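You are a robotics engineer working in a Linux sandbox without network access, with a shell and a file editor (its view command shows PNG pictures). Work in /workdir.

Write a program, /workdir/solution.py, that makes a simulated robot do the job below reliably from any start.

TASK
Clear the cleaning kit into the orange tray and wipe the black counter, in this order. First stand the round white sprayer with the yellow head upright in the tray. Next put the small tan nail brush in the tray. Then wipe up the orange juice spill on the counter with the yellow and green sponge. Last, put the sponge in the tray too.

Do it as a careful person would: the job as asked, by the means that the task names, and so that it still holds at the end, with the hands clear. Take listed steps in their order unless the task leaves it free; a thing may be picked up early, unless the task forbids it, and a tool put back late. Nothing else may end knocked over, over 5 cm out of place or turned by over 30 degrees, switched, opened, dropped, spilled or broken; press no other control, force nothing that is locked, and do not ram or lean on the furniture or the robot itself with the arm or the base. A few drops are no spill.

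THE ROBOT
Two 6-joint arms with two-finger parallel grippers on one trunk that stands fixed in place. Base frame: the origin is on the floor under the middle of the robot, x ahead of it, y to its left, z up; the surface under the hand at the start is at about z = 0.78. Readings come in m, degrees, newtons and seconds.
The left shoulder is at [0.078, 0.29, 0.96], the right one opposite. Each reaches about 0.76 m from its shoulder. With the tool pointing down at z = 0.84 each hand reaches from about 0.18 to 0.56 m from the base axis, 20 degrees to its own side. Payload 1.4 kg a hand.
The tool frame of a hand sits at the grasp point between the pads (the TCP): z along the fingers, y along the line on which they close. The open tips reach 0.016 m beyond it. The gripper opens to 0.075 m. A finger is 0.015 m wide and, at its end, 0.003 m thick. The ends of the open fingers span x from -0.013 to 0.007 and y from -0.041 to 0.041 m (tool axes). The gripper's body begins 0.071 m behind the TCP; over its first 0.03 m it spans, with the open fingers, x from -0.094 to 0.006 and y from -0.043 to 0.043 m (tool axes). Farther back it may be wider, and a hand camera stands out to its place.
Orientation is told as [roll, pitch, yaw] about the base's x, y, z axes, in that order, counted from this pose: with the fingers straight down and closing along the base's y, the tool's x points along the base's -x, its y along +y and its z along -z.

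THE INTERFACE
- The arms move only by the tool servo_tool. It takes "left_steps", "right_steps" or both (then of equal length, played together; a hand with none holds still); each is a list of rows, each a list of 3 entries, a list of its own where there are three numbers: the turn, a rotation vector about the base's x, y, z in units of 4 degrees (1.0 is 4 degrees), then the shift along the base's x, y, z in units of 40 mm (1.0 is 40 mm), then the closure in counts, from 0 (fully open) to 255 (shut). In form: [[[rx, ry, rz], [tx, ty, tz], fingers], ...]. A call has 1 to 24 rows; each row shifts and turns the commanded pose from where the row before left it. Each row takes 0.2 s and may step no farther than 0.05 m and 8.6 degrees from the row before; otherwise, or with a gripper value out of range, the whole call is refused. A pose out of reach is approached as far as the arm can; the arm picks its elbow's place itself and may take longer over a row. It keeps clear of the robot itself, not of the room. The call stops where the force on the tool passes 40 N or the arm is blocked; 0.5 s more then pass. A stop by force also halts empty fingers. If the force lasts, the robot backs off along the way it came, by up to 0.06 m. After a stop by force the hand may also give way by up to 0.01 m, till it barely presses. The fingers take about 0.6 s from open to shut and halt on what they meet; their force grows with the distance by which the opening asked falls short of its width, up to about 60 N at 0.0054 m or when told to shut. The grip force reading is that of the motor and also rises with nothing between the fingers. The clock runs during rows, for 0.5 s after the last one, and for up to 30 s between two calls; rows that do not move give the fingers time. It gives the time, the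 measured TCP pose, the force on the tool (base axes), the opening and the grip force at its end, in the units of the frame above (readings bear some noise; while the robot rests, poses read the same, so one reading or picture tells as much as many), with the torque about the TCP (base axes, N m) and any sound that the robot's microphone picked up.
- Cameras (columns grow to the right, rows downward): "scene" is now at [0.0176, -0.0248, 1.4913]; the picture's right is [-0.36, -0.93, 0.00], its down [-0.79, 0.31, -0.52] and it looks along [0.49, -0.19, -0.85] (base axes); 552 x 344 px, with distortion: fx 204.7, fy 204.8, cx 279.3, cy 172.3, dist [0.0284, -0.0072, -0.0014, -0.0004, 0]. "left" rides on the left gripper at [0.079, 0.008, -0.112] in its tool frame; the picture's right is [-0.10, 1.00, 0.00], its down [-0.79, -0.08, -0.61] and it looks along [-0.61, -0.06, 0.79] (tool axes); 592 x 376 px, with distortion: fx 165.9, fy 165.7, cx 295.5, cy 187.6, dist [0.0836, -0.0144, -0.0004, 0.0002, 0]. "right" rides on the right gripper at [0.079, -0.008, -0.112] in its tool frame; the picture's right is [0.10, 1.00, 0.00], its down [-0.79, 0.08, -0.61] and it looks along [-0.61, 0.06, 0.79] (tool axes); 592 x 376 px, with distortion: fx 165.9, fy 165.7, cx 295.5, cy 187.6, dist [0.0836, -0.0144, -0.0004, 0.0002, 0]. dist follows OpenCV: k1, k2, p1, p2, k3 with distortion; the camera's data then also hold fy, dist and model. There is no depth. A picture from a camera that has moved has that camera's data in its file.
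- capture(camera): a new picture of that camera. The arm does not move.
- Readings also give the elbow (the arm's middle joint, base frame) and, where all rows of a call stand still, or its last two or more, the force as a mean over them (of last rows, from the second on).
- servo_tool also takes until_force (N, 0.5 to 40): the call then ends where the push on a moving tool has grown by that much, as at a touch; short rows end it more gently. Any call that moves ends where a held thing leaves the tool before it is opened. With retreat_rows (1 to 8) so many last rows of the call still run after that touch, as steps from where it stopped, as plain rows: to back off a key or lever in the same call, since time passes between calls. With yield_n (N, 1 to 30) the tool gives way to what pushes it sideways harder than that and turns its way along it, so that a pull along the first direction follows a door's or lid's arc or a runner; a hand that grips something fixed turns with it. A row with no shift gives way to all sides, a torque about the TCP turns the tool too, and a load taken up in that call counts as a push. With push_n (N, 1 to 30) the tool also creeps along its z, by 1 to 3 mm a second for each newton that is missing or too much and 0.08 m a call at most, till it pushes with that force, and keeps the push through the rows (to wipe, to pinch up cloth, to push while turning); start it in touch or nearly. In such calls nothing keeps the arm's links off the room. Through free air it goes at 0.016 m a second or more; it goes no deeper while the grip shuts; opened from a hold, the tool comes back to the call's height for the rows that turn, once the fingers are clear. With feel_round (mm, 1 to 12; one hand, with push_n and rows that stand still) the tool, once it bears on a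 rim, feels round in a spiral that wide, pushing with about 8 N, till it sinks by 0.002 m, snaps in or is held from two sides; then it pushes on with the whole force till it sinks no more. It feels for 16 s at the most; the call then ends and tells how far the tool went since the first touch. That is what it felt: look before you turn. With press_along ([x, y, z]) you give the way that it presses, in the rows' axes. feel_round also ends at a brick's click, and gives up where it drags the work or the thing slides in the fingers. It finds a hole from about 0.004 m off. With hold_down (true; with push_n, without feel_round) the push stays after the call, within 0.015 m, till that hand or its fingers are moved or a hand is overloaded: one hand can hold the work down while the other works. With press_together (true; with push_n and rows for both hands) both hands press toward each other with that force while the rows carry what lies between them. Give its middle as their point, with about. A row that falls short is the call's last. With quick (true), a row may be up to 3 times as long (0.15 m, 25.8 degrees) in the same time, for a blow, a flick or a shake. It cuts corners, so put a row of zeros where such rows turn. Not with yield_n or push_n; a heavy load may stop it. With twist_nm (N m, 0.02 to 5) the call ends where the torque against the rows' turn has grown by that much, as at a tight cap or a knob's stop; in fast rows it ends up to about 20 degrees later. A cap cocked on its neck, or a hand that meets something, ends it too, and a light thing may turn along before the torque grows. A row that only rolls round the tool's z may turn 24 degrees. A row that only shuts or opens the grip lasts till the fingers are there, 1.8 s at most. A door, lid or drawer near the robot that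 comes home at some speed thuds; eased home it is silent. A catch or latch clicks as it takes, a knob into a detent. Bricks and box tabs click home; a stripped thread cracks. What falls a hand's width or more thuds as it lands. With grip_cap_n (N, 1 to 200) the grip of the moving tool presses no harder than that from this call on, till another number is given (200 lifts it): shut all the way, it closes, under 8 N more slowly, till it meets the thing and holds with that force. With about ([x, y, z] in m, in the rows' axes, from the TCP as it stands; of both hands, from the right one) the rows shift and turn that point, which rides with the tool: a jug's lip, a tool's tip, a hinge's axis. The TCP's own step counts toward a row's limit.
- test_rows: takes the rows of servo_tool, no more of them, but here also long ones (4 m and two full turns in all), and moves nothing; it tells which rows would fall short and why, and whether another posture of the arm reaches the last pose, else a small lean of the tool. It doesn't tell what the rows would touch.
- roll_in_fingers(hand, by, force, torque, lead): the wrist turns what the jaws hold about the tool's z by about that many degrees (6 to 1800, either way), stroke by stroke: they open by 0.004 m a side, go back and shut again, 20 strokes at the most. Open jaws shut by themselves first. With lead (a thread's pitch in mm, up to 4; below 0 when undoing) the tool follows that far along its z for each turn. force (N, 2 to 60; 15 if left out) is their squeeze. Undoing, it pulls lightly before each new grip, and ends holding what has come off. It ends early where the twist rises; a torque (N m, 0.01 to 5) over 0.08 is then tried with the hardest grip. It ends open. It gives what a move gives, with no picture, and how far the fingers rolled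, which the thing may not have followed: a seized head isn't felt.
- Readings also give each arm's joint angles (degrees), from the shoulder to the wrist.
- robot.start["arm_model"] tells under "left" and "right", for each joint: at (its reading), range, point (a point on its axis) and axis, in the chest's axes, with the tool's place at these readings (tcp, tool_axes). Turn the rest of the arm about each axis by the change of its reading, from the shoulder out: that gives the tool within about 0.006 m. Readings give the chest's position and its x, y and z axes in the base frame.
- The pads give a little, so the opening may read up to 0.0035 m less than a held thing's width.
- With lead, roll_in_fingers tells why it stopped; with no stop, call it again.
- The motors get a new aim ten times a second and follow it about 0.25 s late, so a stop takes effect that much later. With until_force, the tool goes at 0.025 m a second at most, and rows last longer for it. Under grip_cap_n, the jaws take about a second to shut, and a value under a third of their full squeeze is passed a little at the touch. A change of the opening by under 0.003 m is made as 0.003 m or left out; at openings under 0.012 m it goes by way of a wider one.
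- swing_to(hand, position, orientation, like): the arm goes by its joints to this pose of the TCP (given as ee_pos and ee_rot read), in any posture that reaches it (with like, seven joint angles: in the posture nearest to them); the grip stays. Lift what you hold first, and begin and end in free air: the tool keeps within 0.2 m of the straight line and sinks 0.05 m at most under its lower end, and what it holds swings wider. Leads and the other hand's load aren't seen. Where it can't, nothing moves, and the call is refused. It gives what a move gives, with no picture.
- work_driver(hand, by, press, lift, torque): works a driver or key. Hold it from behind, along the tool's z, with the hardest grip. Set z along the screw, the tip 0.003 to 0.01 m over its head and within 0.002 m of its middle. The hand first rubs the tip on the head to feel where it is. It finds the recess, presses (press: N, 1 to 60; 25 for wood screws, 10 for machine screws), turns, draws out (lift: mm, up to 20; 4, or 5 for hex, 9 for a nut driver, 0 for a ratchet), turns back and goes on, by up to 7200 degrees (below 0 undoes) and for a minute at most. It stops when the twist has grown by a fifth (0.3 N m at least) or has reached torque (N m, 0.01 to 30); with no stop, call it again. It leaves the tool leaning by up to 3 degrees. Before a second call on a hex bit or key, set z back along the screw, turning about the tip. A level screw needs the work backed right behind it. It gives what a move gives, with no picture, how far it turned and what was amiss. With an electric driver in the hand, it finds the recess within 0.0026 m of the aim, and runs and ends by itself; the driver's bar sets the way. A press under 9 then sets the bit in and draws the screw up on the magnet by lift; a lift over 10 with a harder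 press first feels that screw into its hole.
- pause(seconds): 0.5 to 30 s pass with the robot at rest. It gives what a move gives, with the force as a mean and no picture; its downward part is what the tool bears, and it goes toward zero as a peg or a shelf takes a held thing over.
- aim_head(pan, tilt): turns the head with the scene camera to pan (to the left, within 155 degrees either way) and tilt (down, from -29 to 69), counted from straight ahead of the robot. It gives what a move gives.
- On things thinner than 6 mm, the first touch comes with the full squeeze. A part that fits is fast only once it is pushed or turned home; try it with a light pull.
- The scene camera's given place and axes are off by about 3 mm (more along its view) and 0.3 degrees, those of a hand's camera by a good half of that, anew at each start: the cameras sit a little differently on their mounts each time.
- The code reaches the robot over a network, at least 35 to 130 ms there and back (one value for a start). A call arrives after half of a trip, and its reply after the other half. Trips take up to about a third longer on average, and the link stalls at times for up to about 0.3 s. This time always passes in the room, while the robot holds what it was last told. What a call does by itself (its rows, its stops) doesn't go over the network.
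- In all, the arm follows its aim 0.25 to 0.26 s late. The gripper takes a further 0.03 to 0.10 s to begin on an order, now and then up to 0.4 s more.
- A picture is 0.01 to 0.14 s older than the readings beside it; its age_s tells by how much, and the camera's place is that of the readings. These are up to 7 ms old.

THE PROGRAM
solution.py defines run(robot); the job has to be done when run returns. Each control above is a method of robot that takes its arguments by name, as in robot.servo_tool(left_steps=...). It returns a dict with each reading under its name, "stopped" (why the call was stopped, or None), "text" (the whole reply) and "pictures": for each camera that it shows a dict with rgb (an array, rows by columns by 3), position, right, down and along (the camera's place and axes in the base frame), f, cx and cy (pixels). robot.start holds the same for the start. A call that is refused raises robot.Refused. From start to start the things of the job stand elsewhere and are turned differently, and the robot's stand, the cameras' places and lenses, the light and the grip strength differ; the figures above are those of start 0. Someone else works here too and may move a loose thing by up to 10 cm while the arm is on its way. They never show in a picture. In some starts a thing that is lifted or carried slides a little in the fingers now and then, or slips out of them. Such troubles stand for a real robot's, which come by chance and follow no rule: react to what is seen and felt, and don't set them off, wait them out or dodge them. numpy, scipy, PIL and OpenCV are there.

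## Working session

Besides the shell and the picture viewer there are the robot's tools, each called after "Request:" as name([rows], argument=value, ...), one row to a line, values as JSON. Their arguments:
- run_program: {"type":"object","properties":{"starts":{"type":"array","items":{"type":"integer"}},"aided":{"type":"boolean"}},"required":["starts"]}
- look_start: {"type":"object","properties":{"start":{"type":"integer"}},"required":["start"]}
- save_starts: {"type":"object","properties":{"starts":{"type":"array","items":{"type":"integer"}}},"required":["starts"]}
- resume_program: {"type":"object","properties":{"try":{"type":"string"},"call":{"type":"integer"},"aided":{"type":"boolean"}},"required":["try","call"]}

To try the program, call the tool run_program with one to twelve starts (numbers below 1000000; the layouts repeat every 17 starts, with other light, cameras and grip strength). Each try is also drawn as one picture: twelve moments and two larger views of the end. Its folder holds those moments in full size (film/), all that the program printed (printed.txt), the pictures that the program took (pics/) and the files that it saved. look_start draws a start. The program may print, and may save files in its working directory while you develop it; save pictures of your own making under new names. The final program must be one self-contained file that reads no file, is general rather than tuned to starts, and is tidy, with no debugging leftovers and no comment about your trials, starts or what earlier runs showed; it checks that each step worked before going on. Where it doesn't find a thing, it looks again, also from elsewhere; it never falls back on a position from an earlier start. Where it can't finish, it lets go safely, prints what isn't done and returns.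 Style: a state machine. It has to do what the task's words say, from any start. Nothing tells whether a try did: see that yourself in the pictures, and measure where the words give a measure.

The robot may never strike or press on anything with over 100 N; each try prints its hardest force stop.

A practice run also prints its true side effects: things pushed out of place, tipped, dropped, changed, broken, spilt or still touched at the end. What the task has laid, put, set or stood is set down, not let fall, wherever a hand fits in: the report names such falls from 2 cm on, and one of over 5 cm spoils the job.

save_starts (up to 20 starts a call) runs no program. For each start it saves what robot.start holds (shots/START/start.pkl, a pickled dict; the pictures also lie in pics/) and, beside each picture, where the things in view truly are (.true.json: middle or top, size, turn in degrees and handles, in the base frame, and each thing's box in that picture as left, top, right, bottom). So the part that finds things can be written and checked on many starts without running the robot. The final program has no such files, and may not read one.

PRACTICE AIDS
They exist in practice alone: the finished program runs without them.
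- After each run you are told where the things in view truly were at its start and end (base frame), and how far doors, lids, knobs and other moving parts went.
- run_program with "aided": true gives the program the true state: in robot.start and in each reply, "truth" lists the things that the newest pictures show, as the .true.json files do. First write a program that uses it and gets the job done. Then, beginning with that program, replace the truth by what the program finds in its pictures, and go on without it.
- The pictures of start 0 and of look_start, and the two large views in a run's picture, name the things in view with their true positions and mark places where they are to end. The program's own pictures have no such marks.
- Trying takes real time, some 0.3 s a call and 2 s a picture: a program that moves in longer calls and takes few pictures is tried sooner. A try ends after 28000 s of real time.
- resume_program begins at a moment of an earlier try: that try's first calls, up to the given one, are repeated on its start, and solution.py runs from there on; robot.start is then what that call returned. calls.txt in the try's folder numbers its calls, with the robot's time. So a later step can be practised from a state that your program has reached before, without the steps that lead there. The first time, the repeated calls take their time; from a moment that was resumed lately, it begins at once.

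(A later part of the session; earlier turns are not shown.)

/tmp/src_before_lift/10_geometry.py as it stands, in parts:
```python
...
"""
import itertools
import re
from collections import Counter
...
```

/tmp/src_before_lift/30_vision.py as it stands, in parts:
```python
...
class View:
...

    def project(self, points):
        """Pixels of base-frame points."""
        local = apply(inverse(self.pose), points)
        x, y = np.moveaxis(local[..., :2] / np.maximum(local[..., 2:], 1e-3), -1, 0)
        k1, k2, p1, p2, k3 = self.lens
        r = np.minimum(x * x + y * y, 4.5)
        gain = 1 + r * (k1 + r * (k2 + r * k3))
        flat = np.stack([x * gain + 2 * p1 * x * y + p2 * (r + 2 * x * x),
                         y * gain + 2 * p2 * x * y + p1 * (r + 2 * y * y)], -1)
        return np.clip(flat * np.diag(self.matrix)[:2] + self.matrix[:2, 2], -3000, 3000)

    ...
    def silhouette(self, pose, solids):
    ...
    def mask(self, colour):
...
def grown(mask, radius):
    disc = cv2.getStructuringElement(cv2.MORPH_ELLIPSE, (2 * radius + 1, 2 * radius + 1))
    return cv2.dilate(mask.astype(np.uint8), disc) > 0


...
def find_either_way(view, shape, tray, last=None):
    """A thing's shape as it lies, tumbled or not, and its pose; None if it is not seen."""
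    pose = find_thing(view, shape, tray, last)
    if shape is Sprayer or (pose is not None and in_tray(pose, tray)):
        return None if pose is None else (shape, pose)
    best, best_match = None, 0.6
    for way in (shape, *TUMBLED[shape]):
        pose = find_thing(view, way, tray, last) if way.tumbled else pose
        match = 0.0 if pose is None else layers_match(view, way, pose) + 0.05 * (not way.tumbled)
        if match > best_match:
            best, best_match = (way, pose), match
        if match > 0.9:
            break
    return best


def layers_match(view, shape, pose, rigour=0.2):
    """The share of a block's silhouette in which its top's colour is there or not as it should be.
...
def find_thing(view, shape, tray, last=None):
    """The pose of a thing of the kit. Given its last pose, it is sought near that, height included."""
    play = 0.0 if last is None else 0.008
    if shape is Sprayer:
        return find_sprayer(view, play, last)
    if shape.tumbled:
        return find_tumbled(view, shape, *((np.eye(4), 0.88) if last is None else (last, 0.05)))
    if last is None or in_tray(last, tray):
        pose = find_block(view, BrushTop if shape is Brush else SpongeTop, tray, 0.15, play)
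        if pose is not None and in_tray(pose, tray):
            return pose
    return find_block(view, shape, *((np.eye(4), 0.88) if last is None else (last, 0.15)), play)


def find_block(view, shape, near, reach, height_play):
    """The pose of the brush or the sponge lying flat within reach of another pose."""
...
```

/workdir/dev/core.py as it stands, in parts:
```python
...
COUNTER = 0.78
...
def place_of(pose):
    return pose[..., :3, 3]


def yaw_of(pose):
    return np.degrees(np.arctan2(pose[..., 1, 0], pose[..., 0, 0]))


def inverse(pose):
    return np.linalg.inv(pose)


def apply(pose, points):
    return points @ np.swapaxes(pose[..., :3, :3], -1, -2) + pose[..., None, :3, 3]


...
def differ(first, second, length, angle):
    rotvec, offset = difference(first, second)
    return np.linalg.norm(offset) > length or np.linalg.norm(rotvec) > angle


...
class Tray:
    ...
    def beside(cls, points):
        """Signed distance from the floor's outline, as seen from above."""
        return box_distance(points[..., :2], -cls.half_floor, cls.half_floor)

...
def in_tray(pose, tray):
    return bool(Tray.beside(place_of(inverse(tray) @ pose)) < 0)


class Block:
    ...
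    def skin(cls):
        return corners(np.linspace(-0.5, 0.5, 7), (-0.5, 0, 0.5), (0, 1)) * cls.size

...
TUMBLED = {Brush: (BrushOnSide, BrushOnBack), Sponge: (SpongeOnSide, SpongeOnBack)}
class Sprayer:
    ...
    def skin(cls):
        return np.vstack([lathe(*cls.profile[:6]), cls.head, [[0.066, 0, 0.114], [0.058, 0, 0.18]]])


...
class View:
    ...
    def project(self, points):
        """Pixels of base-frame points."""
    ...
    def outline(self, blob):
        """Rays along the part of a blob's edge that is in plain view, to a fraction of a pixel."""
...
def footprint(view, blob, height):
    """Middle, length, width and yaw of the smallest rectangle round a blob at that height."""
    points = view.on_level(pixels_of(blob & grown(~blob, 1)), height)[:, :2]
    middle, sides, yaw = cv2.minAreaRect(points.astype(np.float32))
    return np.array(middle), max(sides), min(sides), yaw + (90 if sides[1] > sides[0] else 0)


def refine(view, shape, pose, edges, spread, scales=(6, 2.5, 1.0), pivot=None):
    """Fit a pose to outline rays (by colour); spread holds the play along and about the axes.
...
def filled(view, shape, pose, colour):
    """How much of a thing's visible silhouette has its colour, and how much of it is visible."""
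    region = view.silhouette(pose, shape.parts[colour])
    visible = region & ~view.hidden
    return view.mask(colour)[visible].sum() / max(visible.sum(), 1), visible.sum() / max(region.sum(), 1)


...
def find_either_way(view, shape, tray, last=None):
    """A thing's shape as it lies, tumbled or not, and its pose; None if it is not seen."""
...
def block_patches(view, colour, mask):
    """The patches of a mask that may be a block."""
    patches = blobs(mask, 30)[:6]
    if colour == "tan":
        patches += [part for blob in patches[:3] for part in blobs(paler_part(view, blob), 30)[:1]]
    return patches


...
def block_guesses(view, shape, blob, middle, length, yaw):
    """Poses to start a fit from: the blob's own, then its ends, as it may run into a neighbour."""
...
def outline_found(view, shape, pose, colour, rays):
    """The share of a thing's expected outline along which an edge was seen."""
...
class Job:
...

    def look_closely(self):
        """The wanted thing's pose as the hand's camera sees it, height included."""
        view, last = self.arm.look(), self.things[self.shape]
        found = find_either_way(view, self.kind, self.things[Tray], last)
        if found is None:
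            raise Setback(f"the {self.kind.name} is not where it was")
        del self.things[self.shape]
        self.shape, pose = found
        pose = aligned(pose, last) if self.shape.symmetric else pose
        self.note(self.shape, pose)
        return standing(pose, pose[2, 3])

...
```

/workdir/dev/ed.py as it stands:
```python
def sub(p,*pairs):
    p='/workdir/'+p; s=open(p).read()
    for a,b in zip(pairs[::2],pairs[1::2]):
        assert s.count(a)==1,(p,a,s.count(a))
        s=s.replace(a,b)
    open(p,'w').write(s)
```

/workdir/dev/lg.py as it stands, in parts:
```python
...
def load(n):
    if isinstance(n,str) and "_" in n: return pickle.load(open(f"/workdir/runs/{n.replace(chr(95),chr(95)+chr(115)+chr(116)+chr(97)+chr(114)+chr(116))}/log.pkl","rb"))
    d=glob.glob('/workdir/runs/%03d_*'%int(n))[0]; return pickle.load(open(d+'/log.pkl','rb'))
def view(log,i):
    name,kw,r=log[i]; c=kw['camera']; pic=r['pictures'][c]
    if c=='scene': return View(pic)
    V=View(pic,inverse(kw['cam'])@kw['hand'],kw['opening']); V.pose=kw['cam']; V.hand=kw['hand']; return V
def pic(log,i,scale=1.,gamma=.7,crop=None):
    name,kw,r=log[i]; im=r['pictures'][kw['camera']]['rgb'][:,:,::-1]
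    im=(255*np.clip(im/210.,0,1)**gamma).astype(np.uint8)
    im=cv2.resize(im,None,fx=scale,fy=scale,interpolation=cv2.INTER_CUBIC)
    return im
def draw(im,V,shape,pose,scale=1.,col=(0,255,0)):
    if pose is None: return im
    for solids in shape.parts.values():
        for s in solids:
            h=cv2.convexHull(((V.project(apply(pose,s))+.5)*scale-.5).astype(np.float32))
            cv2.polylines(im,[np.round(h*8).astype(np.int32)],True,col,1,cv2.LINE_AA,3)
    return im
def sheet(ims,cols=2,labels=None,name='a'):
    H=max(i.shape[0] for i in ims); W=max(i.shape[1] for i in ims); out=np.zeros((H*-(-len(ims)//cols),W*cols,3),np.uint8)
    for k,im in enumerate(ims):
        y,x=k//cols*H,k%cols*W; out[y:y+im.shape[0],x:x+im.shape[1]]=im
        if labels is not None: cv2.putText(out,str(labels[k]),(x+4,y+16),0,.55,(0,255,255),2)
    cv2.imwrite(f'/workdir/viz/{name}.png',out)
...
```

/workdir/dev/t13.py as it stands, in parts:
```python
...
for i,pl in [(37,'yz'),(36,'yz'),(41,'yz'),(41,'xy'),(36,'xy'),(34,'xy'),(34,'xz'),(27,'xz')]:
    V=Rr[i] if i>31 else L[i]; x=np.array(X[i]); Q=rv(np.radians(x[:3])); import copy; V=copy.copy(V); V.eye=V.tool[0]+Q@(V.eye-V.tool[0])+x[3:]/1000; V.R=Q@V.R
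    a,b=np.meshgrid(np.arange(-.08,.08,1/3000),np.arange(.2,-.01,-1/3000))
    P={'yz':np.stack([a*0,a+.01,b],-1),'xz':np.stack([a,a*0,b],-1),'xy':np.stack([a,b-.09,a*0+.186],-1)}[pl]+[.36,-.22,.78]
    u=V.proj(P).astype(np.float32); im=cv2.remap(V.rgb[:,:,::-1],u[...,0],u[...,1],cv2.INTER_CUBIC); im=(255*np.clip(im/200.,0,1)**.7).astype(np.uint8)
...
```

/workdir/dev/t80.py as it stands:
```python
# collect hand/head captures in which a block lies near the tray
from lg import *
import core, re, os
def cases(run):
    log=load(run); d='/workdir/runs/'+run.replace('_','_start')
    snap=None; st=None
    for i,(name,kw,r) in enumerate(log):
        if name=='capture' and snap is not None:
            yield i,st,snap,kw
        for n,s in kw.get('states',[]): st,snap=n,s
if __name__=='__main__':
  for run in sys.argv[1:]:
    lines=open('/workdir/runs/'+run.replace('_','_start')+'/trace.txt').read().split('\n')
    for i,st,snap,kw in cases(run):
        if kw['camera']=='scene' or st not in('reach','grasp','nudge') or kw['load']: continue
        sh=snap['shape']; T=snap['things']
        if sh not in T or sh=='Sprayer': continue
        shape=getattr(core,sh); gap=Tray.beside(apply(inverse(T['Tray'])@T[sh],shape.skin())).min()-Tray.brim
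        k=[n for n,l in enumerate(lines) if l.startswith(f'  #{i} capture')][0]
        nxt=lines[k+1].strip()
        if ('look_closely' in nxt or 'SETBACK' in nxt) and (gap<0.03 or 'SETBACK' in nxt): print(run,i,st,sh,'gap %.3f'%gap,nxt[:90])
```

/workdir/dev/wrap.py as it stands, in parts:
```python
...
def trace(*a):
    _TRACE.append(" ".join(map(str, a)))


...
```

```bash
cd /workdir/dev; cat > t81.py <<'E'
# build a set of near-tray views
from lg import *
from t80 import cases
import core
out=[]
for run in '039_97000 040_97000 041_0 041_13 041_15 041_16 041_2 041_6 042_0 042_11 042_13 042_15 042_16 042_2 042_5 042_6'.split():
    log=load(run); prev=None
    states=[(i,n,s) for i,(name,kw,r) in enumerate(log) for n,s in kw.get('states',[])]
    for i,st,snap,kw in cases(run):
        if kw['camera']=='scene':
            if st!='survey': continue
            nxt=[s for j,n,s in states if j>=i]
            if not nxt: continue
            T=nxt[0]['things']
            if 'Tray' not in T: continue
            for kind in (Brush,Sponge):
                sh=[k for k in T if k.startswith(kind.__name__)]
                if not sh: continue
                sh=sh[0]; shape=getattr(core,sh)
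                gap=Tray.beside(apply(inverse(T['Tray'])@T[sh],shape.skin())).min()-Tray.brim
                if gap<0.02 and not in_tray(T[sh],T['Tray']):
                    if any(o['run']==run and o['kind']==kind.__name__ and o['cam']=='scene' and not differ(o['ref'],T[sh],.006,5) for o in out): continue
                    out.append(dict(run=run,i=i,cam='scene',kind=kind.__name__,shape=sh,tray=T['Tray'],last=None,ref=T[sh],entry=log[i]))
        elif st in('reach','grasp','nudge') and not kw['load']:
            sh=snap['shape']; T=snap['things']
            if sh not in T or sh=='Sprayer': continue
            shape=getattr(core,sh); gap=Tray.beside(apply(inverse(T['Tray'])@T[sh],shape.skin())).min()-Tray.brim
            k=[n for n,l in enumerate(open('/workdir/runs/'+run.replace('_','_start')+'/trace.txt').read().split('\n')) if l.startswith(f'  #{i} capture')][0]
            nxt=open('/workdir/runs/'+run.replace('_','_start')+'/trace.txt').read().split('\n')[k+1]
            if ('look_closely' in nxt or 'SETBACK' in nxt) and gap<0.03:
                if sum(o['run']==run and o['cam']!='scene' and not differ(o['ref'],T[sh],.004,3) for o in out)>=2: continue
                out.append(dict(run=run,i=i,cam=kw['camera'],kind='Brush' if 'Brush' in sh else 'Sponge',shape=sh,tray=T['Tray'],last=T[sh],ref=T[sh],entry=log[i]))
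for o in out: o['entry']=(o['entry'][0],{k:v for k,v in o['entry'][1].items() if k!='states'},o['entry'][2])
pickle.dump(out,open('near.pkl','wb')); print(len(out),sum(o['cam']=='scene' for o in out))
E
python3 t81.py
cat > t82.py <<'E'
from lg import *
import core
from multiprocessing import Pool
C=pickle.load(open('near.pkl','rb'))
def one(k):
    o=C[k]; V=view([o['entry']],0); kind=getattr(core,o['kind'])
    f=find_either_way(V,kind,o['tray'],o['last'])
    return None if f is None else (f[0].__name__,f[1])
def crop(k,f,size=200):
    o=C[k]; V=view([o['entry']],0); half=28 if o['cam']=='scene' else 85; s=size/2/half
    im=pic([o['entry']],0,s)
    if f: draw(im,V,getattr(core,f[0]),f[1],s,(0,255,0) if f[0] in('Brush','Sponge') else (255,0,255))
    c=(V.project(place_of(o['ref'] if f is None else f[1])[None]+0.02*Z)[0]*s).astype(int)
    im=cv2.copyMakeBorder(im,size,size,size,size,0); c=np.clip(c,0,[im.shape[1]-2*size,im.shape[0]-2*size])+size
    return im[c[1]-size//2:c[1]+size//2,c[0]-size//2:c[0]+size//2].copy()
if __name__=='__main__':
    with Pool(8) as p: R=p.map(one,range(len(C)))
    pickle.dump(R,open('near_%s.pkl'%sys.argv[1],'wb'))
    for cam in ('scene','hand'):
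        ks=[k for k in range(len(C)) if (C[k]['cam']=='scene')==(cam=='scene')]
        print(cam,Counter(R[k] and R[k][0] for k in ks))
        bad=[k for k in ks if R[k] is None or R[k][0] not in('Brush','Sponge')]
        print(bad)
        if bad: sheet([crop(k,R[k]) for k in bad],7,['%d %s'%(k,R[k] and R[k][0][5:]) for k in bad],cam)
E
nproc; time python3 t82.py base
```

```text
157 58
2
scene Counter({'Brush': 27, 'Sponge': 13, None: 10, 'BrushOnSide': 8})
[20, 22, 26, 48, 50, 67, 69, 82, 111, 113, 117, 125, 127, 139, 143, 145, 147, 150]
hand Counter({'Brush': 45, 'Sponge': 24, None: 15, 'BrushOnBack': 8, 'BrushOnSide': 6, 'SpongeOnSide': 1})
[6, 7, 10, 15, 21, 23, 33, 49, 51, 52, 53, 54, 62, 63, 70, 71, 88, 89, 93, 94, 96, 97, 114, 115, 118, 148, 153, 154, 155, 156]
real	0m44.838s
user	1m25.052s
sys	0m0.688s
```

View /workdir/viz/scene.png

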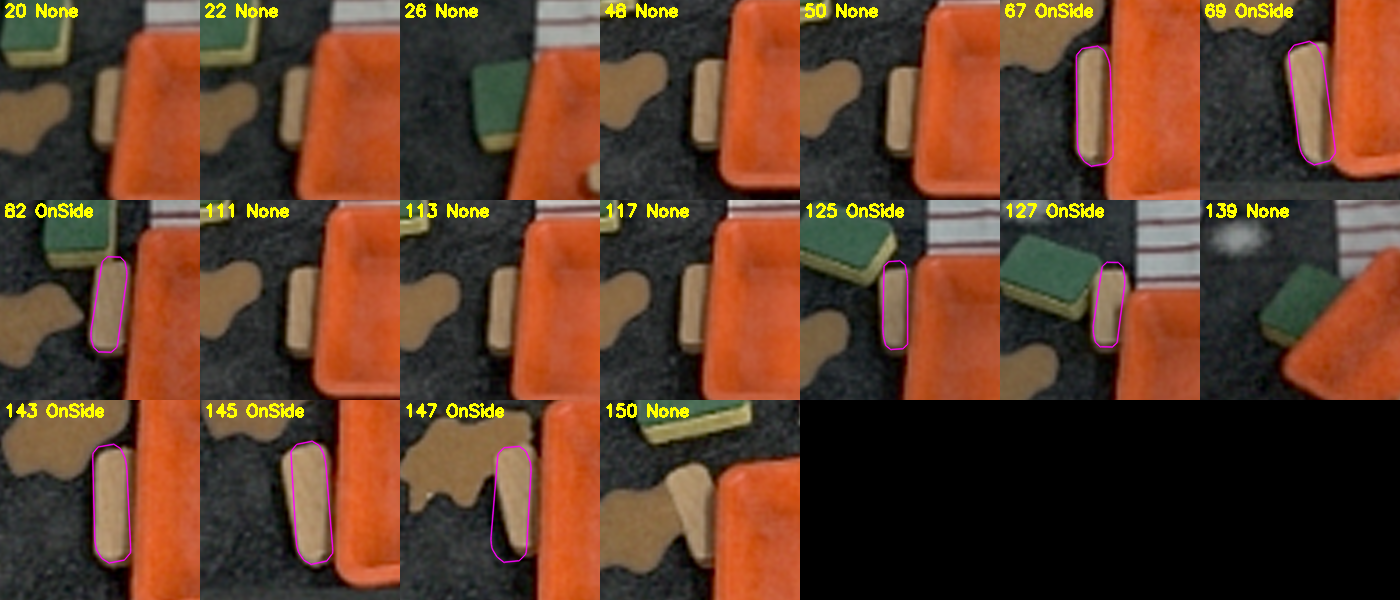

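View /workdir/viz/hand.png

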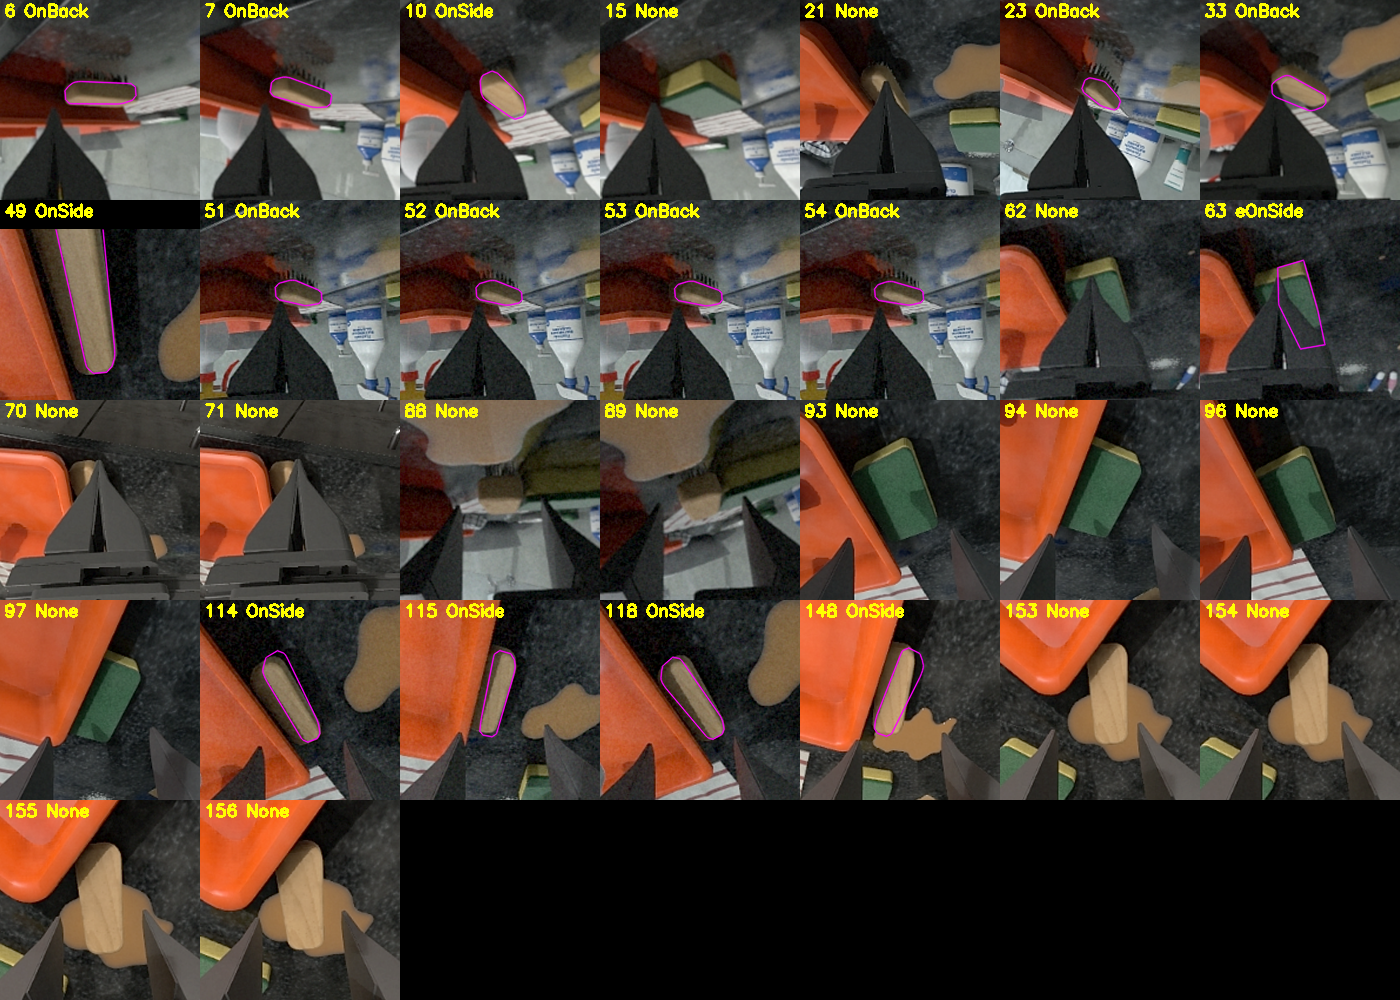

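```bash
cd /workdir; python3 - <<'E'
import sys; sys.path.insert(0,'dev')
from ed import sub
sub('src/10_geometry.py','import itertools\n','import copy\nimport itertools\n')
sub('src/30_vision.py',
'''    def project(self, points):
''','''    def past(self, tray):
        """The view of what lies on the counter: there the tray's rim hides things, too."""
        view, rim = copy.copy(self), grown(self.silhouette(tray, Tray.parts["orange"][:1]), 10)
        view.hidden = self.hidden | grown(rim & self.mask("orange"), 4)
        return view

    def project(self, points):
''',
'''    best, best_match = None, 0.6
    for way in (shape, *TUMBLED[shape]):
        pose = find_thing(view, way, tray, last) if way.tumbled else pose
        match = 0.0 if pose is None else layers_match(view, way, pose) + 0.05 * (not way.tumbled)
''','''    best, best_match = None, 0.6
    for way in (shape, *TUMBLED[shape]):
        pose = find_thing(view, way, tray, last) if way.tumbled else pose
        sight = view if pose is None or in_tray(pose, tray) else view.past(tray)
        match = 0.0 if pose is None else layers_match(sight, way, pose) + 0.05 * (not way.tumbled)
''',
'''    return find_block(view, shape, *((np.eye(4), 0.88) if last is None else (last, 0.15)), play)
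''','''    return find_block(view.past(tray), shape, *((np.eye(4), 0.88) if last is None else (last, 0.15)), play)
''')
E
python3 dev/build.py core; cd dev; time python3 t82.py a
```

```text
scene Counter({'Brush': 27, 'Sponge': 15, 'BrushOnSide': 14, None: 2})
[20, 22, 48, 50, 67, 69, 72, 90, 111, 113, 117, 125, 127, 143, 147, 150]
hand Counter({'Brush': 51, 'Sponge': 28, 'BrushOnBack': 8, None: 7, 'BrushOnSide': 4, 'SpongeOnSide': 1})
[6, 7, 10, 15, 21, 23, 33, 49, 51, 52, 53, 54, 62, 63, 70, 71, 88, 89, 114, 118]
real	0m36.077s
user	1m8.631s
sys	0m0.670s
```

```bash
cd /workdir/dev; cat > t83.py <<'E'
from t82 import *
for k in map(int,sys.argv[1:]):
    o=C[k]; V=view([o['entry']],0); kind=getattr(core,o['kind']); tray=o['tray']; P=V.past(tray)
    s=''
    for way in (kind,*TUMBLED[kind]):
        p=find_thing(V,way,tray,o['last'])
        s+=' | %s %s'%(way.__name__,None if p is None else '%.2f (%.3f %.3f %.3f y%.0f)'%(layers_match(P,way,p),*place_of(p),yaw_of(p)))
    print(k,o['run'],s)
    col=list(kind.parts)[0]
    for blob in block_patches(P,col,P.mask(col)):
        middle,length,_,yaw=footprint(P,blob,COUNTER+kind.size[2]-.006)
        if np.linalg.norm(middle-o['ref'][:2,3])>.05: continue
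        rays=P.outline(blob); print('    blob',blob.sum(),'len %.3f'%length,'rays',len(rays),end=' ')
        if len(rays)<5: print(); continue
        for guess in list(block_guesses(P,kind,blob,middle,length,yaw))[:1]:
            pose,share=refine(P,kind,guess,{col:rays},(.03,.03,0 if o['last'] is None else .008,0,0,30))
            print('(%.3f %.3f %.3f y%.0f)'%(*place_of(pose),yaw_of(pose)),'share %.2f fill %.2f vis %.2f found %.2f'%(share,*filled(P,kind,pose,col),outline_found(P,kind,pose,col,rays)))
E
python3 t83.py 20 22 48 50 67 69 72 90 111 113 117 125 127 143 147 150 49 114 118 88 89
```

```text
20 041_13  | Brush 0.52 (0.492 0.275 0.780 y124) | BrushOnSide 0.72 (0.505 0.192 0.780 y-178) | BrushOnBack None
    blob 153 len 0.102 rays 20 (0.504 0.178 0.780 y4) share 1.00 fill 1.00 vis 0.20 found 1.00
22 041_13  | Brush 0.52 (0.492 0.275 0.780 y125) | BrushOnSide 0.81 (0.515 0.193 0.780 y-179) | BrushOnBack 0.37 (0.514 0.194 0.780 y178)
    blob 157 len 0.102 rays 22 (0.505 0.178 0.780 y4) share 1.00 fill 1.00 vis 0.21 found 1.00
48 041_16  | Brush 0.53 (0.483 0.219 0.780 y125) | BrushOnSide 0.75 (0.475 0.132 0.780 y178) | BrushOnBack 0.22 (0.475 0.129 0.780 y176)
    blob 208 len 0.103 rays 27 (0.467 0.121 0.780 y3) share 1.00 fill 1.00 vis 0.32 found 1.00
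50 041_16  | Brush 0.52 (0.481 0.218 0.780 y119) | BrushOnSide 0.74 (0.475 0.132 0.780 y178) | BrushOnBack 0.18 (0.476 0.129 0.780 y175)
    blob 209 len 0.103 rays 27 (0.468 0.121 0.780 y3) share 1.00 fill 1.00 vis 0.32 found 1.00
67 041_6  | Brush None | BrushOnSide 0.97 (0.368 0.213 0.780 y11) | BrushOnBack None
    blob 292 len 0.102 rays 34 (0.365 0.212 0.780 y9) share 1.00 fill 1.00 vis 0.27 found 1.00
69 041_6  | Brush None | BrushOnSide 0.82 (0.335 0.227 0.780 y-164) | BrushOnBack None
    blob 354 len 0.105 rays 39 (0.335 0.213 0.780 y19) share 1.00 fill 1.00 vis 0.38 found 1.00
72 042_0  | Brush 0.49 (0.493 0.223 0.780 y123) | BrushOnSide 0.74 (0.435 0.081 0.780 y-180) | BrushOnBack 0.34 (0.440 0.072 0.780 y-174)
    blob 201 len 0.104 rays 23 (0.433 0.070 0.780 y6) share 1.00 fill 0.99 vis 0.41 found 1.00
90 042_13  | Brush 0.49 (0.492 0.277 0.780 y120) | BrushOnSide 0.79 (0.495 0.201 0.780 y-180) | BrushOnBack 0.14 (0.498 0.195 0.780 y8)
    blob 229 len 0.109 rays 27 (0.490 0.188 0.780 y2) share 1.00 fill 1.00 vis 0.42 found 1.00
111 042_16  | Brush 0.53 (0.483 0.219 0.780 y125) | BrushOnSide 0.74 (0.477 0.132 0.780 y178) | BrushOnBack 0.23 (0.477 0.129 0.780 y173)
    blob 205 len 0.103 rays 26 (0.468 0.121 0.780 y3) share 1.00 fill 1.00 vis 0.31 found 1.00
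113 042_16  | Brush 0.53 (0.484 0.218 0.780 y121) | BrushOnSide 0.76 (0.485 0.131 0.780 y179) | BrushOnBack 0.32 (0.493 0.125 0.780 y10)
    blob 183 len 0.100 rays 25 (0.485 0.119 0.780 y2) share 1.00 fill 1.00 vis 0.25 found 1.00
117 042_16  | Brush 0.52 (0.484 0.219 0.780 y123) | BrushOnSide 0.77 (0.495 0.130 0.780 y178) | BrushOnBack 0.36 (0.495 0.122 0.780 y7)
    blob 176 len 0.101 rays 25 (0.486 0.118 0.780 y-178) share 1.00 fill 1.00 vis 0.24 found 1.00
125 042_2  | Brush 0.53 (0.478 0.223 0.780 y120) | BrushOnSide 0.92 (0.531 0.126 0.780 y5) | BrushOnBack 0.26 (0.528 0.131 0.780 y13)
    blob 194 len 0.105 rays 26 (0.515 0.126 0.780 y8) share 1.00 fill 0.99 vis 0.31 found 1.00
127 042_2  | Brush 0.53 (0.477 0.223 0.780 y124) | BrushOnSide 0.75 (0.575 0.139 0.780 y179) | BrushOnBack 0.20 (0.576 0.134 0.780 y174)
    blob 208 len 0.105 rays 28 (0.563 0.127 0.780 y-176) share 1.00 fill 0.97 vis 0.44 found 1.00
143 042_6  | Brush None | BrushOnSide 0.84 (0.374 0.235 0.780 y-169) | BrushOnBack None
    blob 1020 len 0.169 rays 106 (0.422 0.277 0.780 y29) share 0.27 fill 0.80 vis 1.00 found 0.51
    blob 270 len 0.098 rays 37 (0.370 0.218 0.780 y9) share 1.00 fill 1.00 vis 0.42 found 1.00
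147 042_6  | Brush None | BrushOnSide 0.55 (0.397 0.239 0.780 y-174) | BrushOnBack None
    blob 978 len 0.137 rays 97 (0.426 0.277 0.780 y33) share 0.32 fill 0.82 vis 1.00 found 0.56
    blob 239 len 0.090 rays 34 (0.398 0.220 0.780 y20) share 1.00 fill 1.00 vis 0.42 found 1.00
150 042_6  | Brush None | BrushOnSide None | BrushOnBack None
    blob 815 len 0.105 rays 82 (0.439 0.278 0.780 y129) share 0.39 fill 0.99 vis 1.00 found 0.47
    blob 222 len 0.091 rays 34 (0.448 0.226 0.780 y27) share 1.00 fill 1.00 vis 0.40 found 1.00
49 041_16  | Brush 0.78 (0.463 0.124 0.780 y-1) | BrushOnSide 0.84 (0.464 0.135 0.780 y179) | BrushOnBack 0.34 (0.470 0.119 0.780 y-178)
    blob 5343 len 0.085 rays 134 (0.468 0.121 0.770 y1) share 0.97 fill 0.97 vis 0.95 found 1.00
    blob 3396 len 0.082 rays 133 (0.465 0.130 0.776 y167) share 0.20 fill 0.76 vis 0.95 found 0.27
114 042_16  | Brush 0.59 (0.481 0.120 0.780 y1) | BrushOnSide 0.83 (0.480 0.134 0.780 y178) | BrushOnBack 0.33 (0.484 0.118 0.780 y1)
    blob 2093 len 0.098 rays 179 (0.484 0.118 0.768 y2) share 0.79 fill 0.96 vis 0.98 found 0.93
    blob 1316 len 0.098 rays 181 (0.484 0.116 0.775 y4) share 0.51 fill 0.95 vis 0.89 found 0.82
118 042_16  | Brush 0.62 (0.485 0.118 0.774 y1) | BrushOnSide 0.71 (0.483 0.127 0.780 y-173) | BrushOnBack 0.33 (0.487 0.117 0.780 y1)
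    blob 1940 len 0.098 rays 163 (0.485 0.118 0.774 y1) share 0.69 fill 0.97 vis 0.90 found 1.00
    blob 1170 len 0.096 rays 165 (0.490 0.125 0.770 y-13) share 0.25 fill 0.75 vis 0.99 found 0.34
88 042_11  | Brush 0.52 (0.529 0.139 0.774 y131) | BrushOnSide None | BrushOnBack 0.57 (0.547 0.122 0.780 y141)
    blob 847 len 0.140 rays 77 (0.528 0.140 0.774 y131) share 0.79 fill 0.86 vis 1.00 found 0.78
    blob 369 len 0.096 rays 75 (0.520 0.149 0.775 y130) share 0.51 fill 0.75 vis 1.00 found 0.40
89 042_11  | Brush None | BrushOnSide None | BrushOnBack 0.56 (0.548 0.120 0.780 y-57)
    blob 879 len 0.135 rays 82 (0.521 0.148 0.775 y132) share 0.82 fill 0.75 vis 1.00 found 0.68
    blob 530 len 0.107 rays 85 (0.559 0.110 0.778 y137) share 0.46 fill 0.75 vis 1.00 found 0.57
```

```bash
cd /workdir/dev; grep -l "find_either_way\|layers_match" t*.py; ls *.pkl; grep -l "OnSide\|OnBack" ../runs/0[23]*/trace.txt; for f in $(grep -l "find_either_way\|layers_match" t[3-7]*.py | tail -4); do echo "== $f"; cat $f; done
```

```text
t41.py
t42.py
t82.py
t83.py
B.pkl
allq.pkl
bad.pkl
near.pkl
near_a.pkl
near_base.pkl
scenes.pkl
../runs/023_start3003/trace.txt
../runs/024_start3003/trace.txt
../runs/025_start3003/trace.txt
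../runs/026_start3003/trace.txt
../runs/029_start41/trace.txt
../runs/029_start44/trace.txt
../runs/030_start2/trace.txt
== t41.py
"""classification of blocks in given pictures"""
import sys; sys.path.insert(0,'/workdir/dev')
from lg import *
import core
def S(p): return None if p is None else '(%.3f %.3f y%.0f)'%(*place_of(p)[:2],yaw_of(p))
def show(run,kind,ids,last=None,crop=70):
    log=load(run); T=[s[1] for e in log for s in e[1].get('states',[]) if 'Tray' in s[1]['things']][0]['things']['Tray']; ims=[]
    for i in ids:
        V=view(log,i); l=None if log[i][1]['camera']=='scene' or last is None else upright(*last,COUNTER,0); out=[]
        for sh in (kind,)+TUMBLED[kind]:
            p=find_thing(V,sh,T,l); out.append('%s %s %s'%(sh.__name__,S(p),p is not None and '%.2f'%layers_match(V,sh,p)))
        t=time.time(); f=find_either_way(V,kind,T,l); print(run,i,log[i][1]['camera'],' | '.join(out),'=>',f and f[0].__name__,'%.1fs'%(time.time()-t))
        c=V.project(place_of(f[1])[None]+[0,0,.015] if f else np.array([[*last,.8]]))[0]; r=crop if l is not None else 25; s=120/r
        im=pic(log,i,s)
        if f:
            class B: parts={'a':list(f[0].layers.values())}
            draw(im,V,B,f[1],s)
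        ims.append(cv2.getRectSubPix(im,(240,240),tuple(map(float,c*s))))
    return ims
if __name__=='__main__':
    ims=show('021_3003',Brush,[67,69,72],(.33,.29))+show('022_3003',Brush,[12,15,32],(.33,.29))
    for r in('014_2','014_6','018_19'):
        log=load(r); sc=[i for i,e in enumerate(log) if e[0]=='capture' and e[1]['camera']=='scene']
        ims+=show(r,Sponge,[sc[-5],sc[-4]],(.6,.22))
    sheet(ims,4)
== t42.py
"""all upright sightings in logged runs: is the block still classed as upright, at the same place?"""
import sys; sys.path.insert(0,'/workdir/dev')
from lg import *
import glob,core,os,collections
from multiprocessing import Pool
def one(d):
    log=pickle.load(open(d+'/log.pkl','rb')); out=[]; st=None
    for i,e in enumerate(log):
        if e[0]=='capture' and st and 'Tray' in (nx:=[s[1] for f in log[i:] for s in f[1].get('states',[])]+[st[1]])[0]['things']:
            T=nx[0]['things']
            if e[1]['camera']=='scene' and st[0]=='survey': jobs=[(k,None) for k in(Brush,Sponge) if k.__name__ in T]
            elif st[0] in('reach','grasp') and st[1]['shape'] in('Brush','Sponge') and not e[1].get('load') and e[1]['hand'][2,3]>.825 and st[1]['shape'] in T: jobs=[(getattr(core,st[1]['shape']),T[st[1]['shape']])]
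            else: jobs=[]
            for k,l in jobs:
                V=view(log,i); f=find_either_way(V,k,T['Tray'],l); tag=(k.__name__,e[1]['camera'],in_tray(T[k.__name__],T['Tray']))
                ok=f is not None and f[0] is k and np.linalg.norm(place_of(f[1]-T[k.__name__])[:2])<.02
                out.append((tag,layers_match(V,*f) if ok else -1,os.path.basename(d),i,f and f[0].__name__))
        for s in e[1].get('states',[]): st=s
    return out
if __name__=='__main__':
    ds=[d for p in sys.argv[1:] for d in sorted(glob.glob('/workdir/runs/%s_*'%p))]
    R=sum(Pool(os.cpu_count()).map(one,ds),[]); G=collections.defaultdict(list)
    for r in R: G[r[0]].append(r[1])
    for k,v in sorted(G.items()): v=np.array(v); print(k,len(v),'bad',(v<0).sum(),np.percentile(v[v>=0],[0,10,50]).round(2) if (v>=0).any() else '')
    print([(r[0][0],)+(round(r[1],2),)+r[2:] for r in R if r[1]<0.72 and not r[0][2] and "3003" not in r[2]][:25])
```

```bash
cd /workdir; python3 - <<'E'
import sys; sys.path.insert(0,'dev')
from ed import sub
sub('src/30_vision.py',
'''        view.hidden = self.hidden | grown(rim & self.mask("orange"), 4)
''','''        blur = 2 if np.linalg.norm(place_of(tray - self.pose)) > 0.5 else 4
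        view.hidden = self.hidden | grown(rim & self.mask("orange"), blur)
''')
E
python3 dev/build.py core; cd dev; cat > t84.py <<'E'
from lg import *
from t80 import cases
import core
out=[]
for run in '023_3003 024_3003 025_3003 026_3003 029_41 029_44 030_2'.split():
    log=load(run)
    states=[(i,n,s) for i,(name,kw,r) in enumerate(log) for n,s in kw.get('states',[])]
    for i,st,snap,kw in cases(run):
        nxt=[s for j,n,s in states if j>=i]
        if not nxt or 'Tray' not in nxt[0]['things']: continue
        T=nxt[0]['things']
        for sh in [k for k in T if 'On' in k]:
            if kw['camera']=='scene' and st=='survey': last=None
            elif kw['camera']!='scene' and st in('reach','grasp') and not kw['load'] and kw['hand'][2,3]>.84: last=T[sh]
            else: continue
            e=log[i]; out.append(dict(run=run,i=i,cam=kw['camera'],kind='Brush' if 'Brush' in sh else 'Sponge',shape=sh,tray=T['Tray'],last=last,ref=T[sh],entry=(e[0],{k:v for k,v in e[1].items() if k!='states'},e[2])))
pickle.dump(out,open('tumbled.pkl','wb')); print(len(out))
for o in out:
    V=view([o['entry']],0); kind=getattr(core,o['kind']); tray=o['tray']; P=V.past(tray); s=''
    for way in (kind,*TUMBLED[kind]):
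        p=find_thing(V,way,tray,o['last'])
        s+=' | %s %s'%(way.__name__,None if p is None else '%.2f (%.3f %.3f y%.0f)'%(layers_match(P,way,p),*place_of(p)[:2],yaw_of(p)))
    print(o['run'],o['i'],o['cam'][0],o['shape'],s)
E
python3 t84.py; python3 t82.py a
```

```text
71
023_3003 8 l BrushOnBack  | Brush 0.60 (0.331 0.294 y12) | BrushOnSide None | BrushOnBack 0.62 (0.354 0.325 y103)
023_3003 11 l BrushOnBack  | Brush None | BrushOnSide None | BrushOnBack 0.88 (0.327 0.294 y13)
023_3003 14 l BrushOnBack  | Brush None | BrushOnSide None | BrushOnBack 0.83 (0.329 0.294 y12)
023_3003 17 l BrushOnBack  | Brush None | BrushOnSide None | BrushOnBack 0.87 (0.327 0.293 y12)
023_3003 21 s BrushOnSide  | Brush None | BrushOnSide 0.50 (0.329 0.294 y-174) | BrushOnBack 0.85 (0.333 0.291 y-167)
023_3003 24 l BrushOnBack  | Brush None | BrushOnSide None | BrushOnBack 0.82 (0.329 0.294 y12)
023_3003 27 l BrushOnBack  | Brush None | BrushOnSide None | BrushOnBack 0.89 (0.327 0.293 y12)
023_3003 30 l BrushOnBack  | Brush None | BrushOnSide None | BrushOnBack 0.82 (0.328 0.294 y12)
023_3003 33 l BrushOnBack  | Brush None | BrushOnSide None | BrushOnBack 0.88 (0.327 0.293 y12)
023_3003 37 s BrushOnSide  | Brush None | BrushOnSide 0.50 (0.329 0.295 y-174) | BrushOnBack 0.87 (0.333 0.291 y-167)
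023_3003 40 l BrushOnBack  | Brush None | BrushOnSide None | BrushOnBack 0.80 (0.329 0.293 y12)
023_3003 43 l BrushOnBack  | Brush None | BrushOnSide None | BrushOnBack 0.87 (0.327 0.293 y12)
023_3003 46 l BrushOnBack  | Brush None | BrushOnSide None | BrushOnBack 0.83 (0.328 0.294 y12)
023_3003 49 l BrushOnBack  | Brush None | BrushOnSide None | BrushOnBack 0.87 (0.327 0.293 y-168)
024_3003 5 s BrushOnBack  | Brush 0.48 (0.439 0.215 y127) | BrushOnSide 0.49 (0.329 0.295 y-174) | BrushOnBack 0.87 (0.333 0.291 y-167)
024_3003 8 l BrushOnBack  | Brush None | BrushOnSide None | BrushOnBack 0.80 (0.329 0.293 y12)
024_3003 10 l BrushOnBack  | Brush None | BrushOnSide None | BrushOnBack 0.81 (0.329 0.294 y12)
024_3003 37 s BrushOnBack  | Brush None | BrushOnSide 0.56 (0.354 0.241 y60) | BrushOnBack 0.84 (0.355 0.247 y55)
024_3003 40 l BrushOnBack  | Brush None | BrushOnSide None | BrushOnBack 0.83 (0.350 0.248 y55)
024_3003 42 l BrushOnBack  | Brush None | BrushOnSide None | BrushOnBack 0.86 (0.350 0.247 y55)
024_3003 70 s BrushOnSide  | Brush None | BrushOnSide 0.86 (0.352 0.246 y-69) | BrushOnBack None
024_3003 72 s BrushOnSide  | Brush 0.43 (0.434 0.204 y149) | BrushOnSide 0.84 (0.353 0.246 y-67) | BrushOnBack None
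024_3003 74 s BrushOnSide  | Brush 0.48 (0.439 0.215 y123) | BrushOnSide 0.87 (0.350 0.247 y-67) | BrushOnBack 0.24 (0.358 0.252 y-68)
024_3003 76 s BrushOnSide  | Brush None | BrushOnSide 0.87 (0.352 0.247 y-67) | BrushOnBack 0.23 (0.359 0.252 y113)
024_3003 79 l BrushOnSide  | Brush None | BrushOnSide 0.85 (0.350 0.248 y-67) | BrushOnBack None
024_3003 81 l BrushOnSide  | Brush 0.62 (0.434 0.237 y118) | BrushOnSide 0.85 (0.349 0.248 y-67) | BrushOnBack None
025_3003 5 s BrushOnBack  | Brush 0.48 (0.439 0.215 y127) | BrushOnSide 0.49 (0.329 0.295 y-174) | BrushOnBack 0.87 (0.333 0.291 y-167)
025_3003 8 l BrushOnBack  | Brush None | BrushOnSide None | BrushOnBack 0.81 (0.329 0.293 y12)
025_3003 10 l BrushOnBack  | Brush None | BrushOnSide None | BrushOnBack 0.82 (0.329 0.294 y-168)
025_3003 33 s BrushOnSide  | Brush None | BrushOnSide 0.82 (0.442 0.374 y-109) | BrushOnBack None
025_3003 36 l BrushOnSide  | Brush 0.63 (0.407 0.248 y-155) | BrushOnSide 0.89 (0.437 0.375 y-107) | BrushOnBack None
025_3003 39 l BrushOnSide  | Brush None | BrushOnSide 0.91 (0.438 0.375 y-106) | BrushOnBack None
025_3003 43 s BrushOnSide  | Brush None | BrushOnSide 0.79 (0.442 0.374 y-105) | BrushOnBack None
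025_3003 46 l BrushOnSide  | Brush None | BrushOnSide 0.90 (0.438 0.375 y-107) | BrushOnBack None
025_3003 49 l BrushOnSide  | Brush None | BrushOnSide 0.91 (0.438 0.374 y-106) | BrushOnBack None
025_3003 53 s BrushOnSide  | Brush None | BrushOnSide 0.82 (0.441 0.374 y-107) | BrushOnBack None
025_3003 56 l BrushOnSide  | Brush None | BrushOnSide 0.90 (0.437 0.375 y-107) | BrushOnBack None
025_3003 59 l BrushOnSide  | Brush None | BrushOnSide 0.90 (0.438 0.374 y-106) | BrushOnBack None
026_3003 5 s BrushOnBack  | Brush 0.48 (0.439 0.215 y127) | BrushOnSide 0.49 (0.329 0.295 y-174) | BrushOnBack 0.87 (0.333 0.291 y-167)
026_3003 8 l BrushOnBack  | Brush None | BrushOnSide None | BrushOnBack 0.83 (0.329 0.293 y-168)
026_3003 10 l BrushOnBack  | Brush None | BrushOnSide None | BrushOnBack 0.82 (0.329 0.294 y-168)
026_3003 35 s BrushOnSide  | Brush None | BrushOnSide 0.81 (0.459 0.335 y-110) | BrushOnBack None
026_3003 38 l BrushOnSide  | Brush None | BrushOnSide 0.90 (0.455 0.337 y-107) | BrushOnBack None
026_3003 40 l BrushOnSide  | Brush None | BrushOnSide 0.89 (0.454 0.338 y-107) | BrushOnBack None
029_44 146 l SpongeOnSide  | Sponge None | SpongeOnSide None | SpongeOnBack None
029_44 167 l SpongeOnSide  | Sponge None | SpongeOnSide None | SpongeOnBack None
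029_44 188 l SpongeOnBack  | Sponge None | SpongeOnSide None | SpongeOnBack None
029_44 209 l SpongeOnSide  | Sponge None | SpongeOnSide None | SpongeOnBack None
030_2 5 s SpongeOnBack  | Sponge None | SpongeOnSide 0.86 (0.551 0.207 y-111) | SpongeOnBack 0.94 (0.566 0.214 y49)
030_2 9 l SpongeOnBack  | Sponge None | SpongeOnSide None | SpongeOnBack 1.00 (0.570 0.210 y50)
030_2 11 l SpongeOnBack  | Sponge None | SpongeOnSide None | SpongeOnBack 1.00 (0.571 0.211 y50)
030_2 33 s SpongeOnBack  | Sponge None | SpongeOnSide 0.87 (0.551 0.334 y-94) | SpongeOnBack 0.92 (0.565 0.347 y-102)
030_2 37 l SpongeOnBack  | Sponge None | SpongeOnSide None | SpongeOnBack 0.98 (0.570 0.345 y81)
030_2 39 l SpongeOnBack  | Sponge None | SpongeOnSide None | SpongeOnBack 0.98 (0.571 0.344 y81)
030_2 62 s SpongeOnSide  | Sponge None | SpongeOnSide 0.90 (0.512 0.384 y-54) | SpongeOnBack 0.94 (0.523 0.393 y-54)
030_2 65 l SpongeOnBack  | Sponge None | SpongeOnSide None | SpongeOnBack 0.99 (0.522 0.388 y126)
030_2 68 l SpongeOnBack  | Sponge None | SpongeOnSide None | SpongeOnBack 0.98 (0.522 0.390 y126)
030_2 70 l SpongeOnBack  | Sponge None | SpongeOnSide None | SpongeOnBack 0.98 (0.523 0.389 y126)
030_2 90 s SpongeOnBack  | Sponge None | SpongeOnSide 0.87 (0.477 0.375 y-87) | SpongeOnBack 0.93 (0.489 0.388 y82)
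030_2 94 l SpongeOnBack  | Sponge None | SpongeOnSide None | SpongeOnBack 0.98 (0.492 0.386 y82)
030_2 96 l SpongeOnBack  | Sponge None | SpongeOnSide None | SpongeOnBack 0.98 (0.493 0.386 y82)
030_2 119 s SpongeOnBack  | Sponge None | SpongeOnSide 0.87 (0.452 0.416 y-80) | SpongeOnBack 0.93 (0.462 0.427 y-105)
030_2 122 l SpongeOnBack  | Sponge None | SpongeOnSide None | SpongeOnBack 0.98 (0.460 0.424 y76)
030_2 124 l SpongeOnBack  | Sponge None | SpongeOnSide None | SpongeOnBack 0.98 (0.460 0.425 y76)
030_2 146 s SpongeOnSide  | Sponge None | SpongeOnSide 0.91 (0.430 0.400 y-38) | SpongeOnBack 0.93 (0.440 0.409 y-37)
030_2 149 l SpongeOnBack  | Sponge None | SpongeOnSide None | SpongeOnBack 0.98 (0.440 0.409 y141)
030_2 152 l SpongeOnBack  | Sponge None | SpongeOnSide None | SpongeOnBack 0.99 (0.441 0.411 y142)
030_2 154 l SpongeOnBack  | Sponge None | SpongeOnSide None | SpongeOnBack 0.98 (0.441 0.411 y142)
030_2 175 s SpongeOnSide  | Sponge 0.22 (0.441 0.411 y143) | SpongeOnSide 0.91 (0.432 0.401 y-36) | SpongeOnBack 0.90 (0.441 0.411 y-37)
030_2 178 l SpongeOnSide  | Sponge None | SpongeOnSide 0.96 (0.436 0.406 y-35) | SpongeOnBack None
030_2 180 l SpongeOnSide  | Sponge None | SpongeOnSide 0.96 (0.435 0.407 y-35) | SpongeOnBack None
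scene Counter({'Brush': 38, 'Sponge': 15, 'BrushOnSide': 5})
[20, 22, 67, 113, 117]
hand Counter({'Brush': 51, 'Sponge': 28, 'BrushOnBack': 8, None: 7, 'BrushOnSide': 4, 'SpongeOnSide': 1})
[6, 7, 10, 15, 21, 23, 33, 49, 51, 52, 53, 54, 62, 63, 70, 71, 88, 89, 114, 118]
```

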